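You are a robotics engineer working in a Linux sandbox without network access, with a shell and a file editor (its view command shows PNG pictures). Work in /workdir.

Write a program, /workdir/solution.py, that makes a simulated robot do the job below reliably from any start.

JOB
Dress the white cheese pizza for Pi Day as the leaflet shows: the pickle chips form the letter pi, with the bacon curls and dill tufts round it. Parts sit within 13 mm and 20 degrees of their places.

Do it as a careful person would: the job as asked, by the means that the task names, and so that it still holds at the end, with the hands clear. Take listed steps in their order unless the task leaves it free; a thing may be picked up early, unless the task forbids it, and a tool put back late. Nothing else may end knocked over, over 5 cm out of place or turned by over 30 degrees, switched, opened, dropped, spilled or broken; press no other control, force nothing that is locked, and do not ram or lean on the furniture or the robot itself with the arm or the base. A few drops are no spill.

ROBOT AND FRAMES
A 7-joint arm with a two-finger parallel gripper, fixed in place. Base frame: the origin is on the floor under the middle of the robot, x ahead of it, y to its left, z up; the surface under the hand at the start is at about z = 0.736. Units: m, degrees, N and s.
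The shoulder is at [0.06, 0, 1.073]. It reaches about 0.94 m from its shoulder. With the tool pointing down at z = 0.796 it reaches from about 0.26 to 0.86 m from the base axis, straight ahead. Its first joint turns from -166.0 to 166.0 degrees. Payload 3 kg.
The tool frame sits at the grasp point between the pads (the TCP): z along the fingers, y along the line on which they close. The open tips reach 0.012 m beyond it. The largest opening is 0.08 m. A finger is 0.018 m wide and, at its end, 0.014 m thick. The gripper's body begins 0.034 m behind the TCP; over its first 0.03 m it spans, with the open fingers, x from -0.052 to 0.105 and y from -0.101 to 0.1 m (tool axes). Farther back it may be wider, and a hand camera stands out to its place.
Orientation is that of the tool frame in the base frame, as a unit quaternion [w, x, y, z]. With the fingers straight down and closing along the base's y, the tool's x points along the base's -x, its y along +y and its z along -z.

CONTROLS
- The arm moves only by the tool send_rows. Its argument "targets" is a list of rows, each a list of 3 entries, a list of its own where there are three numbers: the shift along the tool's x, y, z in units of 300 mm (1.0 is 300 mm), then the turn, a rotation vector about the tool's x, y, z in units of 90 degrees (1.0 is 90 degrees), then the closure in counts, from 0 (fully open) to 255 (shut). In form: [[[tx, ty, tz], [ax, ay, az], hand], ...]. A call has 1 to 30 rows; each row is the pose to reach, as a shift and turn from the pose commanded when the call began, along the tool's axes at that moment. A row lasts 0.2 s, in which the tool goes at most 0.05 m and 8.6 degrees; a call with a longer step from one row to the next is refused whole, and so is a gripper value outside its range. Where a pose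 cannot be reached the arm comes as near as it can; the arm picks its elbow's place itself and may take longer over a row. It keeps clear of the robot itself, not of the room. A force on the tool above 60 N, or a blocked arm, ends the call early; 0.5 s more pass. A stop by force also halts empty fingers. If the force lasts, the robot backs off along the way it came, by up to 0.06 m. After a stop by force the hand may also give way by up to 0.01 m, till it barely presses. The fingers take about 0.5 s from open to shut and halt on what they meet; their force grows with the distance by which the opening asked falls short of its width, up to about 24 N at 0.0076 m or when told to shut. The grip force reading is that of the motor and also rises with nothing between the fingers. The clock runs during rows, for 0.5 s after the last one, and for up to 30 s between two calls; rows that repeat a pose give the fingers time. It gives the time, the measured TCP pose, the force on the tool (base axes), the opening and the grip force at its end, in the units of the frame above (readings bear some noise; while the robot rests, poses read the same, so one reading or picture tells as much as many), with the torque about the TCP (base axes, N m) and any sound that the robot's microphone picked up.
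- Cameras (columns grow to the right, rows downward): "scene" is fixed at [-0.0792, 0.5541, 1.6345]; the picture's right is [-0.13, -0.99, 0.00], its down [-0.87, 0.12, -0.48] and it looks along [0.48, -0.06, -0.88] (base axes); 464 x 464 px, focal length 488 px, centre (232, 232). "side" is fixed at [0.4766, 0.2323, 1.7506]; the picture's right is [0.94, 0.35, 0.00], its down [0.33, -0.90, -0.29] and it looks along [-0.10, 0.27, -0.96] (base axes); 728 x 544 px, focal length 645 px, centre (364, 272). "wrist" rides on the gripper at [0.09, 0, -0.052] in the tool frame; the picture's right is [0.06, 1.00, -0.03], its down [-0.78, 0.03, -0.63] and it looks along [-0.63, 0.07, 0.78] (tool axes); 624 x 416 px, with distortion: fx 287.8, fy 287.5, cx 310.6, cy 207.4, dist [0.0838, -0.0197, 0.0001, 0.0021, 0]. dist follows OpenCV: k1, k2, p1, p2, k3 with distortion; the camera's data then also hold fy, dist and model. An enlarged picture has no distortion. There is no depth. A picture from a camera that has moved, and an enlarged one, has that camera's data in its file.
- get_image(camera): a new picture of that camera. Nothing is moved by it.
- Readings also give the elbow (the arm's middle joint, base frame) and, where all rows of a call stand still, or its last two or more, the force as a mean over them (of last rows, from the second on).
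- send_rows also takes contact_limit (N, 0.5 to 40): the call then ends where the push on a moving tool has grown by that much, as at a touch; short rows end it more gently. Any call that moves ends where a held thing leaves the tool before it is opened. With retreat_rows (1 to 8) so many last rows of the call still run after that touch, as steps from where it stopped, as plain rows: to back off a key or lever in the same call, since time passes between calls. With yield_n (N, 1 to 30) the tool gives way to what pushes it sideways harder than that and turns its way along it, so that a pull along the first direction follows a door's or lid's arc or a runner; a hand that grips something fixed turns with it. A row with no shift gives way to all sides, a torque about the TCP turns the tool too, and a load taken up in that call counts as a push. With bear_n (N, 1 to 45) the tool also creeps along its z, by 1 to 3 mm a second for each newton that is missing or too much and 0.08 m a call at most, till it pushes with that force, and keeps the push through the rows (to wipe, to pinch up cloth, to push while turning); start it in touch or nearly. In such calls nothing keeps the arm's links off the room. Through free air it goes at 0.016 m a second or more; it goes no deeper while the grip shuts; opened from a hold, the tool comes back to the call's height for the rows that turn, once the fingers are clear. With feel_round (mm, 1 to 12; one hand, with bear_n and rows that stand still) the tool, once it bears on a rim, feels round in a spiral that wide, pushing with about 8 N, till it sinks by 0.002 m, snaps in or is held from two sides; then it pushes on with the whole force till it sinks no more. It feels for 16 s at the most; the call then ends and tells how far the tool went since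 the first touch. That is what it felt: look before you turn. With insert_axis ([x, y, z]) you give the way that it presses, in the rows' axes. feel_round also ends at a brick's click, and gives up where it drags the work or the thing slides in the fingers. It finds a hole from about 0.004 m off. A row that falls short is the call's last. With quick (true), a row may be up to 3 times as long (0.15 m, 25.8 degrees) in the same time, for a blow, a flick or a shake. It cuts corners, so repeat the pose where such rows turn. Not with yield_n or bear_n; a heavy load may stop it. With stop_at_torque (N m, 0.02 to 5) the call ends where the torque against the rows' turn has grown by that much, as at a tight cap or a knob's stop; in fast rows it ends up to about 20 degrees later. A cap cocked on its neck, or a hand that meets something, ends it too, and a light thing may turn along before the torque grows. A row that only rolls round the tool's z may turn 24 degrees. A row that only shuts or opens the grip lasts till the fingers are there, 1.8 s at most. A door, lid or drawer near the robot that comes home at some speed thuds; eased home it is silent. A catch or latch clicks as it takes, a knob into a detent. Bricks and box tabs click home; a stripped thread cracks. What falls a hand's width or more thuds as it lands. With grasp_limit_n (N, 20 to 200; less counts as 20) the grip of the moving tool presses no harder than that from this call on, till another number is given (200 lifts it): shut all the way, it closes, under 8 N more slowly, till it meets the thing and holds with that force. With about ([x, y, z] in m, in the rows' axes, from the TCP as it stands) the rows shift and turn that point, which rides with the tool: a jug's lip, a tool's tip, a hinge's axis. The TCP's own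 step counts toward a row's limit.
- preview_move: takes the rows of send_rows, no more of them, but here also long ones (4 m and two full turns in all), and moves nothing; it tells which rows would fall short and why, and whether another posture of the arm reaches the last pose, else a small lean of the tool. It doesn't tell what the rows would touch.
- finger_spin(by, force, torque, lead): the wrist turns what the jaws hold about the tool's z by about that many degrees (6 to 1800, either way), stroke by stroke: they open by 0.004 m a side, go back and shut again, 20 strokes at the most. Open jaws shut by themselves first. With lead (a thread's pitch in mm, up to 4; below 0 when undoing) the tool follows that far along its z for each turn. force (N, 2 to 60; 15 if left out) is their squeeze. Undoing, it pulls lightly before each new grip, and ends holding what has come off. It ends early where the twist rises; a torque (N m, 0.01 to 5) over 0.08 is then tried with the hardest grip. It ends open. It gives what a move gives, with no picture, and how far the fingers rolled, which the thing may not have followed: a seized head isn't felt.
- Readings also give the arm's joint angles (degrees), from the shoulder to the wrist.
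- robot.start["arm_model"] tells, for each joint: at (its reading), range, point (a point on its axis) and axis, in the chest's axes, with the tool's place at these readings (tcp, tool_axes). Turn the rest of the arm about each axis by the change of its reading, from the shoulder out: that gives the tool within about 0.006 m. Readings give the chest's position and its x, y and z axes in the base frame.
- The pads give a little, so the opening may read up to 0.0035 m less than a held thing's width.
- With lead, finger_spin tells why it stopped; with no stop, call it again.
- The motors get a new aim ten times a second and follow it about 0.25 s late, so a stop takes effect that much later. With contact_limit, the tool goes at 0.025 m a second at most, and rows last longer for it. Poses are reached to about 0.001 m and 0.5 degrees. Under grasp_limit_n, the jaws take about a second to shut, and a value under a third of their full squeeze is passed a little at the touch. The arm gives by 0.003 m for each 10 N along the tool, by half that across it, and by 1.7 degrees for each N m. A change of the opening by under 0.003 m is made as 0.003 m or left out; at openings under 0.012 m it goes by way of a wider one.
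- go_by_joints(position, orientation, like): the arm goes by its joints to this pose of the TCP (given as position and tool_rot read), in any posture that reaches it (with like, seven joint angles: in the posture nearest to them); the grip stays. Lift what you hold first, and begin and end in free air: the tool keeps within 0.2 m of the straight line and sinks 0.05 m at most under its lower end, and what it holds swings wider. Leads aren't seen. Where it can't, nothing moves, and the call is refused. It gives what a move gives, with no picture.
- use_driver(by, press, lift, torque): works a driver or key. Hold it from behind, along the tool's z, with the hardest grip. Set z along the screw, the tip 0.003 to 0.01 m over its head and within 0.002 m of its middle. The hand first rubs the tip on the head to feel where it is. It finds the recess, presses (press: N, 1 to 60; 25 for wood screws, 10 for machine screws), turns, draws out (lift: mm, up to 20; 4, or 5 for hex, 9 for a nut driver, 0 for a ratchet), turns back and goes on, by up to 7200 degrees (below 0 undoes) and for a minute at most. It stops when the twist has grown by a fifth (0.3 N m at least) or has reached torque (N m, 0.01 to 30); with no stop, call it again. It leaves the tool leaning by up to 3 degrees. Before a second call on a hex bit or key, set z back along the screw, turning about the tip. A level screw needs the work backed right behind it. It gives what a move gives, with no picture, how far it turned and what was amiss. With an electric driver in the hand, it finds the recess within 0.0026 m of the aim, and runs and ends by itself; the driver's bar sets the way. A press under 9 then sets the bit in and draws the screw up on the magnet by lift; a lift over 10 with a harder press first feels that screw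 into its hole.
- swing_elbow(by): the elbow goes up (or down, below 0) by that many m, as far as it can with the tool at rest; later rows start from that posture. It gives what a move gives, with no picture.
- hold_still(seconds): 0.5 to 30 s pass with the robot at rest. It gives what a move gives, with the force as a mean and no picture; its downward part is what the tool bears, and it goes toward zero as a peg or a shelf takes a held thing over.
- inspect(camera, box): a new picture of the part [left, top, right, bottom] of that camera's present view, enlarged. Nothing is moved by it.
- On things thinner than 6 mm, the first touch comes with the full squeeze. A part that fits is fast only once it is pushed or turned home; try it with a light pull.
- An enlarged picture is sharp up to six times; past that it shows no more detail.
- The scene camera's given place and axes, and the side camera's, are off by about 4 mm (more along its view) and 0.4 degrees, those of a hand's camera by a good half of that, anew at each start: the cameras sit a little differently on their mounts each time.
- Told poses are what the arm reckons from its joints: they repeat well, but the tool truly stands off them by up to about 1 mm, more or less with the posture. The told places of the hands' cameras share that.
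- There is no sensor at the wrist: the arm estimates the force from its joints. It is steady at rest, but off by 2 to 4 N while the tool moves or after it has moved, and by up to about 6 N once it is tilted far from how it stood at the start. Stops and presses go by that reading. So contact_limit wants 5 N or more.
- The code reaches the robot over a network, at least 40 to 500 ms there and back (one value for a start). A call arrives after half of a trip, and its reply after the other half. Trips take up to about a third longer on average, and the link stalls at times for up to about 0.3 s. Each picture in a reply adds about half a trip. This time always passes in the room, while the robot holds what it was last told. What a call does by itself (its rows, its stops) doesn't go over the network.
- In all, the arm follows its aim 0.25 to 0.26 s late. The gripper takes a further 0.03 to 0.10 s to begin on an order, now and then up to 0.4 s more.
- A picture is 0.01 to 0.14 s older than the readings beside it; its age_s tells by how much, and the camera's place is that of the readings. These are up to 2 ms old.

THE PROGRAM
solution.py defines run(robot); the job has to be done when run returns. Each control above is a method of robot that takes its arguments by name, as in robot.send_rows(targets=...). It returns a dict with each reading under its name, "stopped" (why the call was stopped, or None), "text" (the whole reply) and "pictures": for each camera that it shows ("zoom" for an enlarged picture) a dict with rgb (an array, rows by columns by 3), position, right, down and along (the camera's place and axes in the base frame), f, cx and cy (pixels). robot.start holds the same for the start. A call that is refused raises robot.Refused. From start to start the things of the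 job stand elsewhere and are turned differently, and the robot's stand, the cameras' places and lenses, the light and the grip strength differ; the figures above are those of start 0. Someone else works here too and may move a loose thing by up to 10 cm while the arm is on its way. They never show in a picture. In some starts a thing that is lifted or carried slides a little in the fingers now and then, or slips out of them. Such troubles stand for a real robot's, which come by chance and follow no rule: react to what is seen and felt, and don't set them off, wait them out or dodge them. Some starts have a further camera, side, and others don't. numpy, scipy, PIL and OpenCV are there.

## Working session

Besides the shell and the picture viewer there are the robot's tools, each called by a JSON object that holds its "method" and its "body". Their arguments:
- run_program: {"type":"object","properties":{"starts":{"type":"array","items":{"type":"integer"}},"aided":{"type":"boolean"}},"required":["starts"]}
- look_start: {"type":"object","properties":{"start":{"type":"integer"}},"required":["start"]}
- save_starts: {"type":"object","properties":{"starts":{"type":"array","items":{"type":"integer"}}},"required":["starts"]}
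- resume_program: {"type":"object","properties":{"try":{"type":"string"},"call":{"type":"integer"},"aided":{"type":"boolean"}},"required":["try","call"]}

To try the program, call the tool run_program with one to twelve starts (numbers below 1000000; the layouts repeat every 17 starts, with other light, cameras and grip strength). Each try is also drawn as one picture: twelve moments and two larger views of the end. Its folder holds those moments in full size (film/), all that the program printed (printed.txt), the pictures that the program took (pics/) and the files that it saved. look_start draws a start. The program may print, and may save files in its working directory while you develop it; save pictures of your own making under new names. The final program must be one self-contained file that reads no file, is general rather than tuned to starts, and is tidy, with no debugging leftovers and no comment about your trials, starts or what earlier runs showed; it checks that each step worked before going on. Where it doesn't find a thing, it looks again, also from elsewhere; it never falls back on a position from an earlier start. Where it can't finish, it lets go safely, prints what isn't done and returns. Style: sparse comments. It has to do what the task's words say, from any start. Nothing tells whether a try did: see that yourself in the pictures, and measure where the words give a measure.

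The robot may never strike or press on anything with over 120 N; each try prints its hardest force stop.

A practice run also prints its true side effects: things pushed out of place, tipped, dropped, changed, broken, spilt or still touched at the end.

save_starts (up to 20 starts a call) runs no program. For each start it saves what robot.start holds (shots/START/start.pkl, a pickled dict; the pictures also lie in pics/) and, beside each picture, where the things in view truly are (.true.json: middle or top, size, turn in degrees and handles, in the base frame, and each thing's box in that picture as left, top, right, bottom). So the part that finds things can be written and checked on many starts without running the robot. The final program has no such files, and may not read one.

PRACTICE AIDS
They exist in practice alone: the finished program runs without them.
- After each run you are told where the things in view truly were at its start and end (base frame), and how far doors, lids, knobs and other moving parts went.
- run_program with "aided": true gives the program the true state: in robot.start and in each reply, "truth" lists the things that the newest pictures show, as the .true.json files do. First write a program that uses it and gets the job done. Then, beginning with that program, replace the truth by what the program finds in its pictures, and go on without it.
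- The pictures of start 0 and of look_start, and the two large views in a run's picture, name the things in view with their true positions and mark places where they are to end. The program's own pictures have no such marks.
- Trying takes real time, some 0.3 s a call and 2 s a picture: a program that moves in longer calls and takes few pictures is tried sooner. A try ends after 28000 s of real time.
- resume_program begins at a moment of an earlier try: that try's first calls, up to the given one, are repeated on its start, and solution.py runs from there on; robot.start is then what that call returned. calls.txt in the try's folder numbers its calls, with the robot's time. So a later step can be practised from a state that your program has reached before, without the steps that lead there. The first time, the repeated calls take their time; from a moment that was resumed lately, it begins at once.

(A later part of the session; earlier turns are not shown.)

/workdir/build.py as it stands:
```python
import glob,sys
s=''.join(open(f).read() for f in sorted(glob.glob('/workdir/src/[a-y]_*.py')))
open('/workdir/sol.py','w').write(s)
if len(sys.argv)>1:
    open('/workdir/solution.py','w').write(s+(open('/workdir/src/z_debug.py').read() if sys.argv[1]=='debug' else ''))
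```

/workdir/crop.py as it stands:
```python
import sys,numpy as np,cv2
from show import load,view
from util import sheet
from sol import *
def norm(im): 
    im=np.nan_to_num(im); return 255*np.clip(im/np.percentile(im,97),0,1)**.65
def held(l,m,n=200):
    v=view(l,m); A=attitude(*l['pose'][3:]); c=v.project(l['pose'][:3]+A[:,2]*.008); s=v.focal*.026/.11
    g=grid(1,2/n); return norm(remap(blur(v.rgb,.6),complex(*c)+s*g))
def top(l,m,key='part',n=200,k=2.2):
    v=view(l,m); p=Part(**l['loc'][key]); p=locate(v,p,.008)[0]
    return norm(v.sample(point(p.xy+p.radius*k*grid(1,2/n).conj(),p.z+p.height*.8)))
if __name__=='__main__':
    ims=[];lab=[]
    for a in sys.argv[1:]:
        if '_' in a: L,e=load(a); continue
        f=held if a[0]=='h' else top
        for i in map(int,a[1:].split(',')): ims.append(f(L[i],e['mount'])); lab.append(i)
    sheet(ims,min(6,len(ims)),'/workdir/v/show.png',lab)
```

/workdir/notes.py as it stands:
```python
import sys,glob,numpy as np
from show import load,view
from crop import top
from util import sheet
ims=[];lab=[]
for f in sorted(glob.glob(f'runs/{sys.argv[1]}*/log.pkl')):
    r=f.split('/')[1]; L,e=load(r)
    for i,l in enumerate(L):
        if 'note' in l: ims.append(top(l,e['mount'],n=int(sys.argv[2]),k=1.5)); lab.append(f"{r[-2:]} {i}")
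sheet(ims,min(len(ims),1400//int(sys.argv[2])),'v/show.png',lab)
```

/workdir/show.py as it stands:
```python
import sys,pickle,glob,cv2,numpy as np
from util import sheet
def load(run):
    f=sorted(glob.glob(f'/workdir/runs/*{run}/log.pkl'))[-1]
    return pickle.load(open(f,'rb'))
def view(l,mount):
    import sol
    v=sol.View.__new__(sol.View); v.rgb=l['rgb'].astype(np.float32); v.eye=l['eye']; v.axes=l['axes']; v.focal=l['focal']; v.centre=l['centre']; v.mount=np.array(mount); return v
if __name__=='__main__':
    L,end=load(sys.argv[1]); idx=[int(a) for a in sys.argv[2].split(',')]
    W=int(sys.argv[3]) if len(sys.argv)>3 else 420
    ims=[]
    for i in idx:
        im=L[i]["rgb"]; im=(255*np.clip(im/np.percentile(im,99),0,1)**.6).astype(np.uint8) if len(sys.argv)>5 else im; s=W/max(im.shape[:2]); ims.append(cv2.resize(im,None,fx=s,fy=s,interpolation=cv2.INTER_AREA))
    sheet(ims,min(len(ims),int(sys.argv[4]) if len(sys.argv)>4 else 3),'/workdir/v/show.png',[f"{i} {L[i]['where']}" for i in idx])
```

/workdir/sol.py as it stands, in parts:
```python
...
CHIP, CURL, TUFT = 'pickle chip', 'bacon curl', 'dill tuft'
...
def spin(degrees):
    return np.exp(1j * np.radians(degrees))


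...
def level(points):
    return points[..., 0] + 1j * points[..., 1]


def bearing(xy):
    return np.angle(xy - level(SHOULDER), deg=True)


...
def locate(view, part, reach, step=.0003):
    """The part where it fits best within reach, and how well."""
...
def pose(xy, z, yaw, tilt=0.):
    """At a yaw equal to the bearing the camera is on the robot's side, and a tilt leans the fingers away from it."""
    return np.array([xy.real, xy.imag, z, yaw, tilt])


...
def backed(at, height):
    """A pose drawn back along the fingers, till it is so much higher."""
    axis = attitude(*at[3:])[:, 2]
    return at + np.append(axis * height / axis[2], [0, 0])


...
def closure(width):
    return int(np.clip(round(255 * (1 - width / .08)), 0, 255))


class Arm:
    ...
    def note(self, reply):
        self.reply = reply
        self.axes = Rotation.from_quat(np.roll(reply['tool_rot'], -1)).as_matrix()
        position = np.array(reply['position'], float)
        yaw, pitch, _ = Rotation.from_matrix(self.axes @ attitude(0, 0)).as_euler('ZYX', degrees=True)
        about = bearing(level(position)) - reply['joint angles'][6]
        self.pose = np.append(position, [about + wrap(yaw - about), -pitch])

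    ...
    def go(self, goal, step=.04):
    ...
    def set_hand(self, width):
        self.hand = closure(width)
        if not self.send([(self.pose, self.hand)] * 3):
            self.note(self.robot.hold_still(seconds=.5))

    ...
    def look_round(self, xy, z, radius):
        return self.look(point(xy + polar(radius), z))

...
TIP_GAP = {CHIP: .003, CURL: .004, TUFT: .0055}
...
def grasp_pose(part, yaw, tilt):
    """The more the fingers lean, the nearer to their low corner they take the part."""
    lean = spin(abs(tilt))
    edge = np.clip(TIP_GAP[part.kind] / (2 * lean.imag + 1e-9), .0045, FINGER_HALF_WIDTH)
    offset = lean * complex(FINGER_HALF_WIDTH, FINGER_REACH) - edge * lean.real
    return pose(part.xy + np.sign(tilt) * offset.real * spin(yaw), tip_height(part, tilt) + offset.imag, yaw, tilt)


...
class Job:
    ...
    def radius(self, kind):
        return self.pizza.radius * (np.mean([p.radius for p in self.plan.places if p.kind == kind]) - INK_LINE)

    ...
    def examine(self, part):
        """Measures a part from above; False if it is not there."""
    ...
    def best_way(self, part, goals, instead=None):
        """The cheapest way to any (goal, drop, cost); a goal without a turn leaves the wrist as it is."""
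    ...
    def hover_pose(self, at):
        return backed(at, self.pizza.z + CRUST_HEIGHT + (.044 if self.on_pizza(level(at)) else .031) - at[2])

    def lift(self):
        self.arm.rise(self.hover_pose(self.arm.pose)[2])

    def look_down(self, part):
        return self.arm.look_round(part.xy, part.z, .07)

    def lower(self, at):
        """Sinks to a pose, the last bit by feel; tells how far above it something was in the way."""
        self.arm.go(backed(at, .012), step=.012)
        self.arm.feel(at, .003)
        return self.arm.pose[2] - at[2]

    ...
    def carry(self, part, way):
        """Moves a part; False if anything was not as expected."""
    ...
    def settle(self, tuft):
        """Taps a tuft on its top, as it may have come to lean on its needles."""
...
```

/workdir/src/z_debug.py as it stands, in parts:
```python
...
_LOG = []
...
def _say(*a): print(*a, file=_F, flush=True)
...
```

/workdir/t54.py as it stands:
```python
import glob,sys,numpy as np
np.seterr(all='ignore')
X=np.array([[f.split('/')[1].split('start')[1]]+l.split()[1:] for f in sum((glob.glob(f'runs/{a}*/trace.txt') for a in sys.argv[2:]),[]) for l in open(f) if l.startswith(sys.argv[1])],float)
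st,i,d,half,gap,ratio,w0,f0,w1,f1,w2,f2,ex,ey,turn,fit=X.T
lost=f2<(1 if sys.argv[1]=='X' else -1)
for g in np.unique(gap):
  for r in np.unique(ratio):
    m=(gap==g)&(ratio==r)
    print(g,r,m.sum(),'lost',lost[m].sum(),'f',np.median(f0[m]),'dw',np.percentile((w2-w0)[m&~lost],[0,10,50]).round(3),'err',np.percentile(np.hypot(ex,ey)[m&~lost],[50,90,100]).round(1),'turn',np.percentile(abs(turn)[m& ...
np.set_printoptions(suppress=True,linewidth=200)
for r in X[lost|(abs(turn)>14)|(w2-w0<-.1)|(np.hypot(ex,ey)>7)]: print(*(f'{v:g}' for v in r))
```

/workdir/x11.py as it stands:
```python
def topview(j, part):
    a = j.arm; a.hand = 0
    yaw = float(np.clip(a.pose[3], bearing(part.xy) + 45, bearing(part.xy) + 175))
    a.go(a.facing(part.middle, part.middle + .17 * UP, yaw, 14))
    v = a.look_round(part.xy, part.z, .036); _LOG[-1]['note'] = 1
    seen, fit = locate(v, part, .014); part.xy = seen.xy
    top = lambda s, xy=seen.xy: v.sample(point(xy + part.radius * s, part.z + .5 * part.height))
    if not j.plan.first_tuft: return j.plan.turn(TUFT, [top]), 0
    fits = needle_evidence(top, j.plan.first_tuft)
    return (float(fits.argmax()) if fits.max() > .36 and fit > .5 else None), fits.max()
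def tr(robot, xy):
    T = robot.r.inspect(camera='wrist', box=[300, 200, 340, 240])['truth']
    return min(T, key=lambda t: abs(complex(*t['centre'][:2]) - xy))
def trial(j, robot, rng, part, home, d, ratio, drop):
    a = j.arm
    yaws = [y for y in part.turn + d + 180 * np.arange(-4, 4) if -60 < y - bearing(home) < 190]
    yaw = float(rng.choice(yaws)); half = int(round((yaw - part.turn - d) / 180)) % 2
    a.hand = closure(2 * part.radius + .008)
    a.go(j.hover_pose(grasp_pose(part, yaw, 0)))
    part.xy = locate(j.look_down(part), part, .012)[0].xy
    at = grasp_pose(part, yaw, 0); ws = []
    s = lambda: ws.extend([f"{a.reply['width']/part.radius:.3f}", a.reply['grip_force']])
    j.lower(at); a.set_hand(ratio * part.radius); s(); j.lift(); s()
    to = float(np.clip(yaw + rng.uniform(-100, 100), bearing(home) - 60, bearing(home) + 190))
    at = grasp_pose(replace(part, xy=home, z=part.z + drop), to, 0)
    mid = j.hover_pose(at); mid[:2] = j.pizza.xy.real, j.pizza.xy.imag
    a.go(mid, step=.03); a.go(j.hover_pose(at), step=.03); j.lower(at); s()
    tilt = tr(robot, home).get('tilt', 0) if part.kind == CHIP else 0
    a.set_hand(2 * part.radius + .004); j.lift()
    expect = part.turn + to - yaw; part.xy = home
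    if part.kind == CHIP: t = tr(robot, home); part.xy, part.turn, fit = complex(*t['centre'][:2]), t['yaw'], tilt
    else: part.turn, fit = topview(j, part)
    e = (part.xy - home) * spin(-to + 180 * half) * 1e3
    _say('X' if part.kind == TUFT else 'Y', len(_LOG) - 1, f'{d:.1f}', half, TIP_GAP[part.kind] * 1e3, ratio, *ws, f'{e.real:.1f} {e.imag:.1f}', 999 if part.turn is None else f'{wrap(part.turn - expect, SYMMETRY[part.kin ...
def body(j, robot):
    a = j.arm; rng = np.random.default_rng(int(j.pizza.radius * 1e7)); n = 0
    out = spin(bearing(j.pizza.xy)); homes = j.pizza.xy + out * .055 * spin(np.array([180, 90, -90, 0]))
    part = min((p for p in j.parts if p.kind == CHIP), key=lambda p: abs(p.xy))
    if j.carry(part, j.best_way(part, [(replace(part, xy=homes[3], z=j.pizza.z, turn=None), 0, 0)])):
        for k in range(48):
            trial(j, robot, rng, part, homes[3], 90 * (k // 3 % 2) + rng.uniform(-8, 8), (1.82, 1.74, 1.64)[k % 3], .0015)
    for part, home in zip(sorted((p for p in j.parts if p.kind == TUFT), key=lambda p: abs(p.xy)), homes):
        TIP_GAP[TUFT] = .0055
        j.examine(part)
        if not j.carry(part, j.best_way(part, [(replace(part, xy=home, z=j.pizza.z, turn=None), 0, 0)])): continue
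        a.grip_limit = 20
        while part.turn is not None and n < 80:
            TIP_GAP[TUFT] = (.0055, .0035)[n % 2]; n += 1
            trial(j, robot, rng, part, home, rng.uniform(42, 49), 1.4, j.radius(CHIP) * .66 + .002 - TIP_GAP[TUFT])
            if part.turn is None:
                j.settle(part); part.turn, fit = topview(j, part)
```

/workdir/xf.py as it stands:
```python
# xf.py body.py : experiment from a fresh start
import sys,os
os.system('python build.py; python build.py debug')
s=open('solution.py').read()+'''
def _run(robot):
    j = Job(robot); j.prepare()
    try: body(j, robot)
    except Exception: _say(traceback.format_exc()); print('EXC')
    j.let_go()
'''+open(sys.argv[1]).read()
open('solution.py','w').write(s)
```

```bash
cd /workdir && python - <<'E'
import glob,numpy as np
for run in ('066','067'):
    X=np.array([l.split()[1:] for f in glob.glob(f'runs/{run}*/trace.txt') for l in open(f) if l.startswith('X')],float)
    i,d,half,gap,ratio,w0,f0,w1,f1,w2,f2,ex,ey,turn,fit=X.T
    prev=np.roll(fit,1)
    print(run,'closing trouble: prev fit',[(float(prev[k]),float(d[k])) for k in np.nonzero(w0<1.65)[0]])
    ok=w2>1.65
    for r in np.unique(ratio):
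      for h in (0,1):
        print(' ',r,h,*(f"d{a}: n{m.sum()} {np.median(fit[m]):.2f} bad{(fit[m]<.46).sum()} |" for a in range(38,51,2) if (m:=ok&(ratio==r)&(half==h)&(d>=a)&(d<a+2)).any()))
E
grep -c '> settle' runs/06[34]*/trace.txt | tr '\n' ' ' | sed 's/runs.06._start//g; s/.trace.txt//g'
```

```text
066 closing trouble: prev fit [(0.69, 38.0), (0.68, 39.1), (0.71, 38.1), (0.64, 40.2), (0.65, 39.8), (0.64, 41.8), (0.61, 42.1), (0.68, 38.4), (0.19, 40.6), (0.37, 50.7), (0.62, 50.6), (0.74, 40.1), (0.69, 44.1), (0.69, 39.0), (0.7, 43.9), (0.44, 41.3), (0.38, 39.4), (0.68, 38.0)]
  1.4 0 d38: n6 0.67 bad0 | d40: n11 0.68 bad1 | d42: n6 0.70 bad0 | d44: n11 0.68 bad0 | d46: n8 0.67 bad0 | d48: n8 0.65 bad2 | d50: n7 0.67 bad0 |
  1.4 1 d38: n9 0.68 bad0 | d40: n7 0.69 bad0 | d42: n7 0.67 bad0 | d44: n13 0.69 bad0 | d46: n11 0.68 bad0 | d48: n11 0.68 bad0 | d50: n6 0.67 bad1 |
  1.6 0 d38: n4 0.67 bad0 | d40: n7 0.67 bad0 | d42: n12 0.69 bad0 | d44: n16 0.69 bad0 | d46: n6 0.67 bad2 | d48: n9 0.65 bad0 | d50: n6 0.62 bad0 |
  1.6 1 d38: n10 0.68 bad0 | d40: n9 0.70 bad0 | d42: n9 0.71 bad0 | d44: n12 0.68 bad0 | d46: n8 0.70 bad0 | d48: n13 0.67 bad1 | d50: n6 0.68 bad1 |
067 closing trouble: prev fit [(0.46, 46.7), (0.64, 44.3), (0.67, 48.2), (0.48, 44.8), (0.51, 43.3), (0.38, 45.7), (0.54, 42.7), (0.63, 46.5), (0.48, 43.1), (0.41, 43.6)]
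  1.4 0 d42: n20 0.57 bad0 | d44: n22 0.68 bad1 | d46: n18 0.60 bad4 | d48: n11 0.56 bad3 |
  1.4 1 d42: n16 0.68 bad2 | d44: n22 0.66 bad1 | d46: n16 0.58 bad5 | d48: n15 0.41 bad9 |
73:0 82:0 83:0 84:0 85:0 86:0 87:0 88:0 89:0 90:0 91:0 92:0 93:0 94:8 95:0 96:0 97:0 98:0 
```

```bash
cd /workdir && rm -rf runs/065*/pics runs/066*/pics runs/067*/pics && python xf.py x9.py
```

```text
(no output)
```

{"method": "run_program", "body": {"starts": [94,87,90], "aided": true}}

```text
start 94: the program ran to its end; ended at 440 s after 308 calls; force stops 0; side effects: pi base broken; picture: runs/068_start94/film.png
truly, at the start (base frame, m): pickle chip middle [0.283, 0.511, 0.751], turned -41.0 degrees; pickle chip middle [0.243, 0.55, 0.751], turned -89.0 degrees; pickle chip middle [0.207, 0.588, 0.751], turned 151.0 degrees; pickle chip middle [0.173, 0.628, 0.751], turned -142.0 degrees; pickle chip middle [0.323, 0.55, 0.751], turned 96.0 degrees; pickle chip middle [0.285, 0.586, 0.751], turned -49.0 degrees; pickle chip middle [0.247, 0.625, 0.751], turned -27.0 degrees; pickle chip middle [0.212, 0.668, 0.751], turned 156.0 degrees; pickle chip middle [0.363, 0.586, 0.751], turned -145.0 degrees; pickle chip middle [0.327, 0.625, 0.751], turned 140.0 degrees; pickle chip middle [0.287, 0.663, 0.751], turned -46.0 degrees; pickle chip middle [0.25, 0.703, 0.751], turned -110.0 degrees; pickle chip middle [0.402, 0.622, 0.751], turned -173.0 degrees; bacon curl middle [0.751, 0.191, 0.753], turned 19.0 degrees; bacon curl middle [0.778, 0.285, 0.753], turned 137.0 degrees; bacon curl middle [0.773, 0.324, 0.753], turned -8.0 degrees
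truly, at the end (base frame, m): pickle chip middle [0.284, 0.511, 0.751], turned -41.0 degrees; pickle chip middle [0.243, 0.55, 0.751], turned -89.0 degrees; pickle chip middle [0.207, 0.588, 0.751], turned 151.0 degrees; pickle chip middle [0.173, 0.628, 0.751], turned -142.0 degrees; pickle chip middle [0.323, 0.55, 0.751], turned 96.0 degrees; pickle chip middle [0.285, 0.586, 0.751], turned -49.0 degrees; pickle chip middle [0.247, 0.625, 0.751], turned -27.0 degrees; pickle chip middle [0.212, 0.668, 0.751], turned 156.0 degrees; pickle chip middle [0.363, 0.586, 0.751], turned -145.0 degrees; pickle chip middle [0.327, 0.625, 0.751], turned 140.0 degrees; pickle chip middle [0.287, 0.662, 0.751], turned -46.0 degrees; pickle chip middle [0.25, 0.703, 0.751], turned -110.0 degrees; pickle chip middle [0.402, 0.622, 0.751], turned -173.0 degrees; bacon curl middle [0.751, 0.191, 0.753], turned 19.0 degrees; bacon curl middle [0.778, 0.285, 0.753], turned 137.0 degrees; bacon curl middle [0.773, 0.324, 0.753], turned -8.0 degrees
EXC

start 87: the program ran to its end; ended at 324 s after 218 calls; force stops 0; side effects: none; picture: runs/068_start87/film.png
truly, at the start (base frame, m): pickle chip middle [0.275, 0.597, 0.752], turned -28.0 degrees; pickle chip middle [0.228, 0.625, 0.752], turned -76.0 degrees; pickle chip middle [0.184, 0.654, 0.752], turned 164.0 degrees; pickle chip middle [0.143, 0.685, 0.752], turned -129.0 degrees; pickle chip middle [0.304, 0.643, 0.752], turned 109.0 degrees; pickle chip middle [0.26, 0.67, 0.752], turned -36.0 degrees; pickle chip middle [0.215, 0.699, 0.752], turned -14.0 degrees; pickle chip middle [0.172, 0.732, 0.752], turned 169.0 degrees; pickle chip middle [0.335, 0.687, 0.752], turned -132.0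 degrees; pickle chip middle [0.291, 0.716, 0.752], turned 153.0 degrees; pickle chip middle [0.245, 0.743, 0.752], turned -33.0 degrees; pickle chip middle [0.201, 0.774, 0.752], turned -97.0 degrees; pickle chip middle [0.364, 0.73, 0.752], turned -160.0 degrees; bacon curl middle [0.674, 0.342, 0.755], turned -110.0 degrees; bacon curl middle [0.702, 0.384, 0.755], turned 114.0 degrees; bacon curl middle [0.782, 0.416, 0.755], turned -116.0 degrees
truly, at the end (base frame, m): pickle chip middle [0.275, 0.597, 0.752], turned -28.0 degrees; pickle chip middle [0.228, 0.626, 0.752], turned -76.0 degrees; pickle chip middle [0.184, 0.655, 0.752], turned 164.0 degrees; pickle chip middle [0.143, 0.685, 0.752], turned -129.0 degrees; pickle chip middle [0.304, 0.643, 0.752], turned 109.0 degrees; pickle chip middle [0.26, 0.67, 0.752], turned -36.0 degrees; pickle chip middle [0.215, 0.699, 0.752], turned -14.0 degrees; pickle chip middle [0.172, 0.732, 0.752], turned 169.0 degrees; pickle chip middle [0.335, 0.687, 0.752], turned -132.0 degrees; pickle chip middle [0.292, 0.716, 0.752], turned 153.0 degrees; pickle chip middle [0.245, 0.744, 0.752], turned -33.0 degrees; pickle chip middle [0.201, 0.774, 0.752], turned -97.0 degrees; pickle chip middle [0.364, 0.73, 0.752], turned -160.0 degrees; bacon curl middle [0.674, 0.342, 0.755], turned -110.0 degrees; bacon curl middle [0.702, 0.384, 0.755], turned 114.0 degrees; bacon curl middle [0.782, 0.416, 0.755], turned -116.0 degrees
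EXC

start 90: the program ran to its end; ended at 572 s after 409 calls; force stops 0; side effects: none; picture: runs/068_start90/film.png
truly, at the start (base frame, m): pickle chip middle [0.27, 0.586, 0.745], turned -28.0 degrees; pickle chip middle [0.215, 0.619, 0.745], turned -75.0 degrees; pickle chip middle [0.164, 0.652, 0.745], turned 164.0 degrees; pickle chip middle [0.116, 0.687, 0.745], turned -129.0 degrees; pickle chip middle [0.304, 0.64, 0.745], turned 110.0 degrees; pickle chip middle [0.253, 0.671, 0.745], turned -36.0 degrees; pickle chip middle [0.2, 0.704, 0.745], turned -13.0 degrees; pickle chip middle [0.149, 0.742, 0.745], turned 170.0 degrees; pickle chip middle [0.339, 0.692, 0.745], turned -132.0 degrees; pickle chip middle [0.288, 0.725, 0.745], turned 153.0 degrees; pickle chip middle [0.234, 0.756, 0.745], turned -32.0 degrees; pickle chip middle [0.182, 0.792, 0.745], turned -96.0 degrees; pickle chip middle [0.373, 0.742, 0.745], turned -160.0 degrees; bacon curl middle [0.665, 0.337, 0.747], turned -137.0 degrees; bacon curl middle [0.716, 0.375, 0.747], turned 151.0 degrees; bacon curl middle [0.785, 0.417, 0.747], turned -129.0 degrees
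truly, at the end (base frame, m): pickle chip middle [0.27, 0.586, 0.745], turned -28.0 degrees; pickle chip middle [0.215, 0.619, 0.745], turned -75.0 degrees; pickle chip middle [0.164, 0.652, 0.745], turned 164.0 degrees; pickle chip middle [0.116, 0.687, 0.745], turned -129.0 degrees; pickle chip middle [0.304, 0.64, 0.745], turned 110.0 degrees; pickle chip middle [0.253, 0.671, 0.745], turned -36.0 degrees; pickle chip middle [0.2, 0.704, 0.745], turned -13.0 degrees; pickle chip middle [0.149, 0.742, 0.745], turned 170.0 degrees; pickle chip middle [0.339, 0.692, 0.745], turned -132.0 degrees; pickle chip middle [0.288, 0.725, 0.745], turned 153.0 degrees; pickle chip middle [0.234, 0.756, 0.745], turned -32.0 degrees; pickle chip middle [0.182, 0.792, 0.745], turned -96.0 degrees; pickle chip middle [0.373, 0.742, 0.745], turned -160.0 degrees; bacon curl middle [0.665, 0.337, 0.747], turned -137.0 degrees; bacon curl middle [0.716, 0.375, 0.747], turned 151.0 degrees; bacon curl middle [0.785, 0.417, 0.747], turned -129.0 degrees
```

```bash
cd /workdir && for s in 94 87 90; do grep -h '^X' runs/068_start$s/trace.txt | cut -c3- ; grep -a 'Error\|Trouble' runs/068_start$s/trace.txt | tail -n 1; done; grep -a -o '#[0-9]* [a-z_]* .* F\[.*[0-9][0-9]\..*\] q' runs/068_start94/trace.txt; python notes.py 068 100
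```

```text
31 u 353 200 0 0.74/0 0.74/0 0.74/0 38mm u
33 u 150 200 0 1.70/46 1.70/46 1.70/45 1.70/46 6mm u
36 u 354 20 0 1.02/0 0.00/0 0.00/0 34mm u
39 u 354 20 12 1.06/0 1.06/19 1.06/19 1.06/20 18mm u
41 u 228 20 0 1.80/19 1.76/19 1.76/18 1.76/18 1mm u
43 u 124 20 0 1.80/18 1.80/17 1.80/17 1.80/18 4mm u
45 u 250 200 12 1.72/46 1.72/45 1.72/46 1.72/45 7mm u
49 u 182 20 0 1.06/0 0.00/0 0.00/0 46mm u
51 u 212 200 12 0.76/0 0.74/0 0.76/0 6mm d
53 d 289 200 0 0.76/0 0.76/0 0.76/0 3mm d
56 d 280 200 0 0.86/0 0.84/0 0.86/0 16mm d
59 d 159 20 0 0.64/40 0.64/41 0.64/41 36mm u
70 u 304 20 12 1.80/18 1.76/18 1.76/19 1.76/18 75mm u
<run_path>.Trouble: the arm did not get where it had to
29 u 300 200 12 0.83/2 0.83/2 0.83/2 8mm u
31 u 57 200 0 1.70/54 1.70/54 1.70/54 1.70/54 5mm u
33 u 297 200 0 1.06/28 1.06/28 1.06/28 1.06/28 4mm u
35 u 238 20 0 1.74/10 1.72/16 1.72/16 1.72/16 8mm d
37 d 131 20 12 1.52/5 1.49/16 1.49/16 1.49/16 11mm u
39 u 172 200 0 0.73/0 0.73/0 0.73/0 14mm u
41 u 294 20 0 1.69/17 0.00/3 0.00/3 2mm d
43 d 104 20 0 0.00/8 0.00/8 0.00/9 13mm d
45 d 124 200 12 1.03/28 1.03/28 1.03/29 1.03/28 11mm d
49 d 67 20 0 0.00/41 0.00/41 0.00/41 73mm d
<run_path>.Trouble: the hand met something
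29 u 247 20 12 0.77/18 0.77/18 0.77/18 3mm u
32 u 330 200 0 0.83/0 0.83/0 0.83/0 58mm u
34 u 298 20 12 1.69/18 1.69/19 1.69/18 1.69/19 8mm u
36 u 67 20 0 1.34/20 1.34/19 1.34/19 1.34/20 1mm u
40 u 285 20 12 0.00/6 0.00/6 0.00/6 72mm d
50 u 348 200 0 1.34/23 1.34/23 1.34/22 1.34/22 4mm u
52 u 72 200 0 1.03/9 1.03/9 1.03/8 1.03/8 7mm u
54 u 57 200 12 1.73/29 1.73/29 1.73/29 1.73/29 7mm u
56 u 38 20 0 1.73/17 1.73/17 1.73/17 1.73/17 0mm u
58 u 103 20 12 1.70/17 1.69/17 1.69/18 1.69/17 6mm u
60 u 54 20 12 1.75/17 1.75/18 1.75/18 1.75/18 7mm u
64 u 10 200 12 0.78/0 0.78/0 0.78/0 47mm u
67 u 284 20 0 0.00/23 0.00/22 0.00/23 43mm u
77 u 129 20 12 1.76/18 1.76/18 1.76/17 1.76/18 6mm u
79 u 141 200 0 0.73/0 0.73/0 0.73/0 8mm u
81 u 165 20 0 1.40/17 1.40/18 1.40/18 1.40/17 4mm u
83 u 226 20 12 1.73/18 1.73/17 1.73/18 1.73/18 5mm u
85 u 120 20 12 1.69/18 1.69/18 1.69/18 1.69/17 6mm u
87 u 150 200 0 1.67/29 1.67/29 1.67/29 1.67/29 9mm d
91 d 205 20 0 0.00/0 0.00/1 0.00/0 92mm d
#194 go w8.3/9.1 f0.0 F[-3.  0. 12.] q
#204 set_hand w8.6/9.1 f0.2 F[-1.  0. 15.] q
#206 go w8.6/9.1 f0.1 F[ 2.  2. 17.] q
#216 set_hand w9.7/9.1 f0.1 F[-1.  2. 15.] q
#218 go w9.4/9.1 f0.1 F[ 3.  6. 16.] q
#230 set_hand w10.8/0.0 f1.4 F[-1. -2. 11.] q
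#232 go w7.2/0.0 f40.5 F[ 2.  3. 11.] q
```

View /workdir/v/show.png

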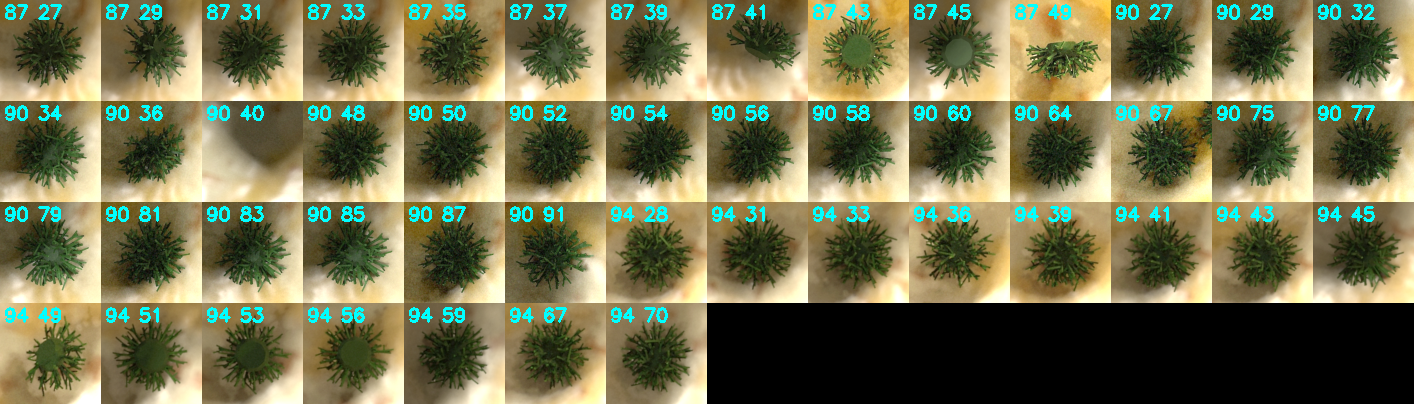

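```bash
cd /workdir && python - <<'E'
s=open('x11.py').read()
s=s.replace("j.lower(at); a.set_hand(ratio * part.radius); s(); j.lift(); s()","""j.lower(at); a.grip_limit = 200; a.set_hand(1.6 * part.radius); s()
    if ratio < 1.6 and a.reply['grip_force'] > 2: a.grip_limit = 20 if ratio == 1.34 else 200; a.set_hand(1.6 * part.radius - .0033)
    j.lift(); s()""")
a=s.index('def body')
s=s[:a]+'''def body(j, robot):
    a = j.arm; rng = np.random.default_rng(int(j.pizza.radius * 1e7)); n = 0
    out = spin(bearing(j.pizza.xy)); homes = j.pizza.xy + out * .05 * spin(np.array([180, 60, -60]))
    for part, home in zip(sorted((p for p in j.parts if p.kind == TUFT), key=lambda p: abs(p.xy)), homes):
        TIP_GAP[TUFT] = .0055
        j.examine(part)
        if not j.carry(part, j.best_way(part, [(replace(part, xy=home, z=j.pizza.z, turn=None), 0, 0)])): continue
        while part.turn is not None and n < 180:
            TIP_GAP[TUFT], ratio = ((.0055, 1.6), (.0055, 1.34), (.0035, 1.34))[n % 3]; n += 1
            trial(j, robot, rng, part, home, rng.uniform(42, 47), ratio, .0015 if n % 2 else j.radius(CHIP) * .66 + .002 - TIP_GAP[TUFT])
            if LAST[0] < .58:
                j.settle(part); part.turn, fit = topview(j, part); _say('S', len(_LOG) - 1, f'{fit:.2f}')
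LAST = [0]
'''
s=s.replace("    return (float(fits.argmax())","    LAST[0] = fits.max()\n    return (float(fits.argmax())")
open('x12.py','w').write(s)
E
python xf.py x12.py
```

```text
(no output)
```

{"method": "run_program", "body": {"starts": [64,86,90], "aided": true}}

```text
start 64: the program ran to its end; ended at 1165 s after 774 calls; force stops 0; side effects: none; picture: runs/069_start64/film.png
truly, at the start (base frame, m): pickle chip middle [0.293, 0.513, 0.747], turned -50.0 degrees; pickle chip middle [0.259, 0.558, 0.747], turned -98.0 degrees; pickle chip middle [0.229, 0.603, 0.747], turned 142.0 degrees; pickle chip middle [0.201, 0.648, 0.747], turned -151.0 degrees; pickle chip middle [0.339, 0.546, 0.747], turned 87.0 degrees; pickle chip middle [0.307, 0.589, 0.747], turned -58.0 degrees; pickle chip middle [0.275, 0.634, 0.747], turned -36.0 degrees; pickle chip middle [0.246, 0.682, 0.747], turned 147.0 degrees; pickle chip middle [0.385, 0.576, 0.747], turned -154.0 degrees; pickle chip middle [0.355, 0.621, 0.747], turned 131.0 degrees; pickle chip middle [0.321, 0.665, 0.747], turned -55.0 degrees; pickle chip middle [0.29, 0.711, 0.747], turned -119.0 degrees; pickle chip middle [0.43, 0.606, 0.747], turned 178.0 degrees; bacon curl middle [0.64, 0.197, 0.75], turned 118.0 degrees; bacon curl middle [0.695, 0.235, 0.75], turned -31.0 degrees; bacon curl middle [0.728, 0.28, 0.75], turned -136.0 degrees
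truly, at the end (base frame, m): pickle chip middle [0.293, 0.513, 0.747], turned -50.0 degrees; pickle chip middle [0.259, 0.558, 0.747], turned -98.0 degrees; pickle chip middle [0.229, 0.603, 0.747], turned 142.0 degrees; pickle chip middle [0.201, 0.648, 0.747], turned -151.0 degrees; pickle chip middle [0.339, 0.546, 0.747], turned 87.0 degrees; pickle chip middle [0.307, 0.589, 0.747], turned -58.0 degrees; pickle chip middle [0.275, 0.634, 0.747], turned -36.0 degrees; pickle chip middle [0.246, 0.682, 0.747], turned 147.0 degrees; pickle chip middle [0.385, 0.576, 0.747], turned -154.0 degrees; pickle chip middle [0.355, 0.621, 0.747], turned 131.0 degrees; pickle chip middle [0.321, 0.665, 0.747], turned -55.0 degrees; pickle chip middle [0.29, 0.711, 0.747], turned -119.0 degrees; pickle chip middle [0.43, 0.606, 0.747], turned 178.0 degrees; bacon curl middle [0.64, 0.197, 0.75], turned 118.0 degrees; bacon curl middle [0.695, 0.235, 0.75], turned -31.0 degrees; bacon curl middle [0.728, 0.28, 0.75], turned -136.0 degrees

start 86: the program ran to its end; ended at 2538 s after 1618 calls; force stops 0; side effects: none; picture: runs/069_start86/film.png
truly, at the start (base frame, m): pickle chip middle [0.249, 0.598, 0.759], turned -31.0 degrees; pickle chip middle [0.204, 0.628, 0.759], turned -78.0 degrees; pickle chip middle [0.161, 0.659, 0.759], turned 161.0 degrees; pickle chip middle [0.122, 0.691, 0.759], turned -132.0 degrees; pickle chip middle [0.281, 0.643, 0.759], turned 107.0 degrees; pickle chip middle [0.238, 0.671, 0.759], turned -39.0 degrees; pickle chip middle [0.194, 0.702, 0.759], turned -16.0 degrees; pickle chip middle [0.152, 0.737, 0.759], turned 167.0 degrees; pickle chip middle [0.313, 0.685, 0.759], turned -135.0 degrees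; pickle chip middle [0.271, 0.716, 0.759], turned 150.0 degrees; pickle chip middle [0.226, 0.745, 0.759], turned -35.0 degrees; pickle chip middle [0.183, 0.778, 0.759], turned -99.0 degrees; pickle chip middle [0.344, 0.727, 0.759], turned -163.0 degrees; bacon curl middle [0.595, 0.25, 0.762], turned -27.0 degrees; bacon curl middle [0.635, 0.25, 0.762], turned -61.0 degrees; bacon curl middle [0.705, 0.317, 0.762], turned 167.0 degrees
truly, at the end (base frame, m): pickle chip middle [0.249, 0.598, 0.759], turned -31.0 degrees; pickle chip middle [0.204, 0.628, 0.759], turned -78.0 degrees; pickle chip middle [0.161, 0.659, 0.759], turned 161.0 degrees; pickle chip middle [0.122, 0.691, 0.759], turned -132.0 degrees; pickle chip middle [0.281, 0.643, 0.759], turned 107.0 degrees; pickle chip middle [0.238, 0.671, 0.759], turned -39.0 degrees; pickle chip middle [0.194, 0.702, 0.759], turned -16.0 degrees; pickle chip middle [0.152, 0.737, 0.759], turned 167.0 degrees; pickle chip middle [0.313, 0.685, 0.759], turned -135.0 degrees; pickle chip middle [0.271, 0.716, 0.759], turned 150.0 degrees; pickle chip middle [0.226, 0.745, 0.759], turned -35.0 degrees; pickle chip middle [0.183, 0.778, 0.759], turned -99.0 degrees; pickle chip middle [0.344, 0.727, 0.759], turned -163.0 degrees; bacon curl middle [0.595, 0.25, 0.762], turned -27.0 degrees; bacon curl middle [0.635, 0.25, 0.762], turned -61.0 degrees; bacon curl middle [0.705, 0.317, 0.762], turned 167.0 degrees

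start 90: the program ran to its end; ended at 413 s after 279 calls; force stops 0; side effects: pi dill on the floor; picture: runs/069_start90/film.png
truly, at the start (base frame, m): pickle chip middle [0.27, 0.586, 0.745], turned -28.0 degrees; pickle chip middle [0.215, 0.619, 0.745], turned -75.0 degrees; pickle chip middle [0.164, 0.652, 0.745], turned 164.0 degrees; pickle chip middle [0.116, 0.687, 0.745], turned -129.0 degrees; pickle chip middle [0.304, 0.64, 0.745], turned 110.0 degrees; pickle chip middle [0.253, 0.671, 0.745], turned -36.0 degrees; pickle chip middle [0.2, 0.704, 0.745], turned -13.0 degrees; pickle chip middle [0.149, 0.742, 0.745], turned 170.0 degrees; pickle chip middle [0.339, 0.692, 0.745], turned -132.0 degrees; pickle chip middle [0.288, 0.725, 0.745], turned 153.0 degrees; pickle chip middle [0.234, 0.756, 0.745], turned -32.0 degrees; pickle chip middle [0.182, 0.792, 0.745], turned -96.0 degrees; pickle chip middle [0.373, 0.742, 0.745], turned -160.0 degrees; bacon curl middle [0.665, 0.337, 0.747], turned -137.0 degrees; bacon curl middle [0.716, 0.375, 0.747], turned 151.0 degrees; bacon curl middle [0.785, 0.417, 0.747], turned -129.0 degrees
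truly, at the end (base frame, m): pickle chip middle [0.27, 0.586, 0.746], turned -28.0 degrees; pickle chip middle [0.215, 0.619, 0.746], turned -75.0 degrees; pickle chip middle [0.164, 0.652, 0.745], turned 164.0 degrees; pickle chip middle [0.116, 0.687, 0.745], turned -129.0 degrees; pickle chip middle [0.304, 0.64, 0.746], turned 110.0 degrees; pickle chip middle [0.253, 0.671, 0.745], turned -36.0 degrees; pickle chip middle [0.2, 0.704, 0.745], turned -13.0 degrees; pickle chip middle [0.149, 0.742, 0.746], turned 170.0 degrees; pickle chip middle [0.339, 0.692, 0.746], turned -132.0 degrees; pickle chip middle [0.288, 0.725, 0.746], turned 153.0 degrees; pickle chip middle [0.234, 0.756, 0.746], turned -32.0 degrees; pickle chip middle [0.182, 0.792, 0.746], turned -96.0 degrees; pickle chip middle [0.373, 0.742, 0.745], turned -160.0 degrees; bacon curl middle [0.665, 0.337, 0.747], turned -137.0 degrees; bacon curl middle [0.716, 0.375, 0.747], turned 151.0 degrees; bacon curl middle [0.785, 0.417, 0.747], turned -129.0 degrees
EXC
```

```bash
cd /workdir && rm -rf runs/069*/pics runs/068*/pics; sed -i 's/    m=(gap==g)&(ratio==r)/    m=(gap==g)\&(ratio==r)\n    if not m.any(): continue/' t54.py; python t54.py X 069; python tr.py 069_start90 | tail -n 9 | cut -c1-420; grep -h '^S' runs/069*/trace.txt | tr '\n' ' '
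```

```text
3.5 1.34 52 lost 3 f 8.8 dw [-0.039 -0.025 -0.017] err [1.6 3.1 3.5] turn [1. 3. 5.] unclear 3
5.5 1.34 53 lost 2 f 8.9 dw [-0.177 -0.039 -0.017] err [1.5 3.3 5.8] turn [  1.   4. 999.] unclear 3
5.5 1.6 53 lost 1 f 8.4 dw [-0.024  0.     0.   ] err [1.8 3.2 3.9] turn [1. 2. 6.] unclear 1
90 49 42.9 0 3.5 1.34 1.757 6.1 1.725 16.1 1.28 0 -2.7 -10.5 999 0.12
86 36 45 0 5.5 1.34 1.737 8.4 1.72 19.1 1.315 0 6.1 6.1 999 0.15
86 103 43.4 1 5.5 1.34 1.72 8.9 1.56 15.8 1.56 16.5 0.3 -5.1 -2 0.55
86 128 42.1 1 5.5 1.34 1.678 6.2 1.56 15.1 1.56 15.6 1.2 -5.7 -4 0.68
86 188 42.3 1 5.5 1.34 1.737 8.6 1.56 15.5 1.56 14.4 3.8 -3.2 999 0.23
86 205 44.3 0 5.5 1.6 1.72 9.7 1.72 10.2 1.577 0.1 -11.8 -3.6 999 0.14
86 244 44.9 1 5.5 1.34 1.737 8.9 1.72 18.3 1.416 0.1 4 13.4 999 0.13
64 69 44.7 1 3.5 1.34 1.736 8.9 1.736 16.3 1.269 0.1 9.1 0.4 999 0.15
64 124 43.7 1 3.5 1.34 1.736 7.4 1.736 16 1.269 0 -12.6 5.8 999 0.13
 #1find_pizza: find_pizza <pizza 0.5050,0.5450 z0.7650 R0.1400 t0.0> measure_pizza V4 <pizza 0.5024,0.5438 z0.7650 R0.1509 t344.0> survey parts [13, 3, 3] unknown 19 boards 2 #27feel:TOUCH #29feel:TOUCH touch 0.2582+0.6273j 0.7484 0.7414 measure_pizza V16 <pizza 0.5021,0.5415 z0.7607 R0.1516 t344.0> survey parts [13, 3, 3] unkno
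examine  <tuft .713,.292 tNone> @68s V20:.80/1 fringe 0.72@148/0.34
C tuft .713,.291 t148 > .468,.501 c0.5 y14>41 @76s V21:.78/1 f5.0 V22:.02/28 V24:.70/3
examine  <tuft .470,.503 tNone> @95s V25:.78/1 n0.73@176 V26:.71/1 f6.2 V27:.79/3 n0.75@240 X 27 46.7 1 5.5 1.6 1.757 6.2 1.757 6.2 1.757 6.4 2.6 0.2 1 0.75 V28:.74/0 f4.3 f17.4 V29:.80/0 n0.70@219 X 29 43.8 1 5.5 1.34 1.733 4.3 1.733 17.4 1.733 16.7 0.3 0.3 -0 0.70 V30:.72/0 f6.1 f17.5 V31:.79/2 n0.74@139 X 31 46.4 1 3.5 1.34 1
settle  <tuft .470,.490 tNone> @349s V50:.03/0 n0.13@106 S 50 0.13
examine  <tuft .773,.316 tNone> @357s V51:.78/2 n0.72@99
C tuft .771,.317 t99 > .482,.587 c0.6 y142>172 @361s V52:.76/0 f4.2 V53:.01/27 V55:.74/1
examine  <tuft .481,.587 tNone> @380s V56:.72/1 n0.73@131 V57:.75/0 f4.1 #273go: ODD ['out of reach, approached as far as the arm can: row 14 (row 14: the arm is stretche #274go: ODD ['out of reach, approached as far as the arm can: row 1 (row 1: the arm is stretched; #275go: ODD ['out of reach, approached as far as the arm can:
let_go  @410s real 515s cpu 20s
S 54 0.74 S 63 0.68 S 70 0.13 S 125 0.16 S 34 0.70 S 37 0.13 S 104 0.66 S 189 0.65 S 206 0.14 S 245 0.12 S 50 0.13 
```

```bash
cd /workdir && python - <<'E'
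s=open('x12.py').read()
s=s[:s.index('def tr(')]+'''LAST = [0]
def body(j, robot):
    a = j.arm; rng = np.random.default_rng(int(j.pizza.radius * 1e7)); n = 0
    out = spin(bearing(j.pizza.xy)); homes = j.pizza.xy + out * .05 * spin(np.array([180, 80, -80]))
    for part, home in zip(sorted((p for p in j.parts if p.kind == TUFT), key=lambda p: abs(p.xy)), homes):
        j.examine(part)
        if not j.carry(part, j.best_way(part, [(replace(part, xy=home, z=j.pizza.z, turn=None), 0, 0)])): continue
        while part.turn is not None and n < 18:
            ratio, limit = ((1.66, 200), (1.6, 200), (1.4, 200))[n % 3]; n += 1; d = rng.uniform(42, 47)
            yaw = float(rng.choice([y for y in part.turn + d + 180 * np.arange(-4, 4) if -10 < y - bearing(home) < 190]))
            a.hand = closure(2 * part.radius + .008)
            a.go(j.hover_pose(grasp_pose(part, yaw, 0)))
            part.xy = locate(j.look_down(part), part, .012)[0].xy
            at = grasp_pose(part, yaw, 0); ws = []
            def pic():
                a.look_round(level(a.pose), a.pose[2] - .01, .018); _LOG[-1]['held_note'] = ratio
            j.lower(at); a.set_hand(ratio * part.radius); ws.append(a.reply['grip_force'])
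            up = backed(at, .003); up[:2] = home.real, home.imag; a.go(up); pic()
            for k in range(6):
                a.note(robot.hold_still(seconds=10)); ws.append(a.reply['grip_force'])
                if k in (0, 5): pic()
            a.set_hand(2 * part.radius + .004); j.lift(); part.xy = home
            part.turn, fit = topview(j, part)
            _say('X', len(_LOG) - 1, f'{d:.1f}', ratio, *ws, f'{fit:.2f}')
            if LAST[0] < .58:
                j.settle(part); part.turn, fit = topview(j, part)
'''
open('x13.py','w').write(s)
E
python xf.py x13.py
```

```text
(no output)
```

{"method": "run_program", "body": {"starts": [64,86], "aided": true}}

```text
start 64: the program ran to its end; ended at 1545 s after 449 calls; force stops 0; side effects: none; picture: runs/070_start64/film.png
truly, at the start (base frame, m): pickle chip middle [0.293, 0.513, 0.747], turned -50.0 degrees; pickle chip middle [0.259, 0.558, 0.747], turned -98.0 degrees; pickle chip middle [0.229, 0.603, 0.747], turned 142.0 degrees; pickle chip middle [0.201, 0.648, 0.747], turned -151.0 degrees; pickle chip middle [0.339, 0.546, 0.747], turned 87.0 degrees; pickle chip middle [0.307, 0.589, 0.747], turned -58.0 degrees; pickle chip middle [0.275, 0.634, 0.747], turned -36.0 degrees; pickle chip middle [0.246, 0.682, 0.747], turned 147.0 degrees; pickle chip middle [0.385, 0.576, 0.747], turned -154.0 degrees; pickle chip middle [0.355, 0.621, 0.747], turned 131.0 degrees; pickle chip middle [0.321, 0.665, 0.747], turned -55.0 degrees; pickle chip middle [0.29, 0.711, 0.747], turned -119.0 degrees; pickle chip middle [0.43, 0.606, 0.747], turned 178.0 degrees; bacon curl middle [0.64, 0.197, 0.75], turned 118.0 degrees; bacon curl middle [0.695, 0.235, 0.75],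 turned -31.0 degrees; bacon curl middle [0.728, 0.28, 0.75], turned -136.0 degrees
truly, at the end (base frame, m): pickle chip middle [0.293, 0.513, 0.747], turned -50.0 degrees; pickle chip middle [0.259, 0.558, 0.747], turned -98.0 degrees; pickle chip middle [0.229, 0.603, 0.747], turned 142.0 degrees; pickle chip middle [0.201, 0.648, 0.747], turned -151.0 degrees; pickle chip middle [0.339, 0.546, 0.747], turned 87.0 degrees; pickle chip middle [0.308, 0.589, 0.747], turned -58.0 degrees; pickle chip middle [0.275, 0.634, 0.747], turned -36.0 degrees; pickle chip middle [0.246, 0.682, 0.747], turned 147.0 degrees; pickle chip middle [0.386, 0.576, 0.747], turned -154.0 degrees; pickle chip middle [0.355, 0.621, 0.747], turned 131.0 degrees; pickle chip middle [0.321, 0.665, 0.747], turned -55.0 degrees; pickle chip middle [0.29, 0.711, 0.747], turned -119.0 degrees; pickle chip middle [0.43, 0.606, 0.747], turned 178.0 degrees; bacon curl middle [0.64, 0.197, 0.75], turned 118.0 degrees; bacon curl middle [0.695, 0.235, 0.75], turned -31.0 degrees; bacon curl middle [0.728, 0.28, 0.75], turned -136.0 degrees

start 86: the program ran to its end; ended at 1652 s after 477 calls; force stops 0; side effects: none; picture: runs/070_start86/film.png
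truly, at the start (base frame, m): pickle chip middle [0.249, 0.598, 0.759], turned -31.0 degrees; pickle chip middle [0.204, 0.628, 0.759], turned -78.0 degrees; pickle chip middle [0.161, 0.659, 0.759], turned 161.0 degrees; pickle chip middle [0.122, 0.691, 0.759], turned -132.0 degrees; pickle chip middle [0.281, 0.643, 0.759], turned 107.0 degrees; pickle chip middle [0.238, 0.671, 0.759], turned -39.0 degrees; pickle chip middle [0.194, 0.702, 0.759], turned -16.0 degrees; pickle chip middle [0.152, 0.737, 0.759], turned 167.0 degrees; pickle chip middle [0.313, 0.685, 0.759], turned -135.0 degrees; pickle chip middle [0.271, 0.716, 0.759], turned 150.0 degrees; pickle chip middle [0.226, 0.745, 0.759], turned -35.0 degrees; pickle chip middle [0.183, 0.778, 0.759], turned -99.0 degrees; pickle chip middle [0.344, 0.727, 0.759], turned -163.0 degrees; bacon curl middle [0.595, 0.25, 0.762], turned -27.0 degrees; bacon curl middle [0.635, 0.25, 0.762], turned -61.0 degrees; bacon curl middle [0.705, 0.317, 0.762], turned 167.0 degrees
truly, at the end (base frame, m): pickle chip middle [0.249, 0.598, 0.759], turned -31.0 degrees; pickle chip middle [0.204, 0.628, 0.759], turned -78.0 degrees; pickle chip middle [0.161, 0.659, 0.759], turned 161.0 degrees; pickle chip middle [0.122, 0.691, 0.759], turned -132.0 degrees; pickle chip middle [0.281, 0.643, 0.759], turned 107.0 degrees; pickle chip middle [0.238, 0.671, 0.759], turned -39.0 degrees; pickle chip middle [0.194, 0.702, 0.759], turned -16.0 degrees; pickle chip middle [0.152, 0.737, 0.759], turned 167.0 degrees; pickle chip middle [0.313, 0.685, 0.759], turned -135.0 degrees; pickle chip middle [0.271, 0.716, 0.759], turned 150.0 degrees; pickle chip middle [0.226, 0.745, 0.759], turned -35.0 degrees; pickle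 chip middle [0.183, 0.778, 0.759], turned -99.0 degrees; pickle chip middle [0.344, 0.727, 0.759], turned -163.0 degrees; bacon curl middle [0.595, 0.25, 0.762], turned -27.0 degrees; bacon curl middle [0.635, 0.25, 0.762], turned -61.0 degrees; bacon curl middle [0.705, 0.317, 0.762], turned 167.0 degrees
```

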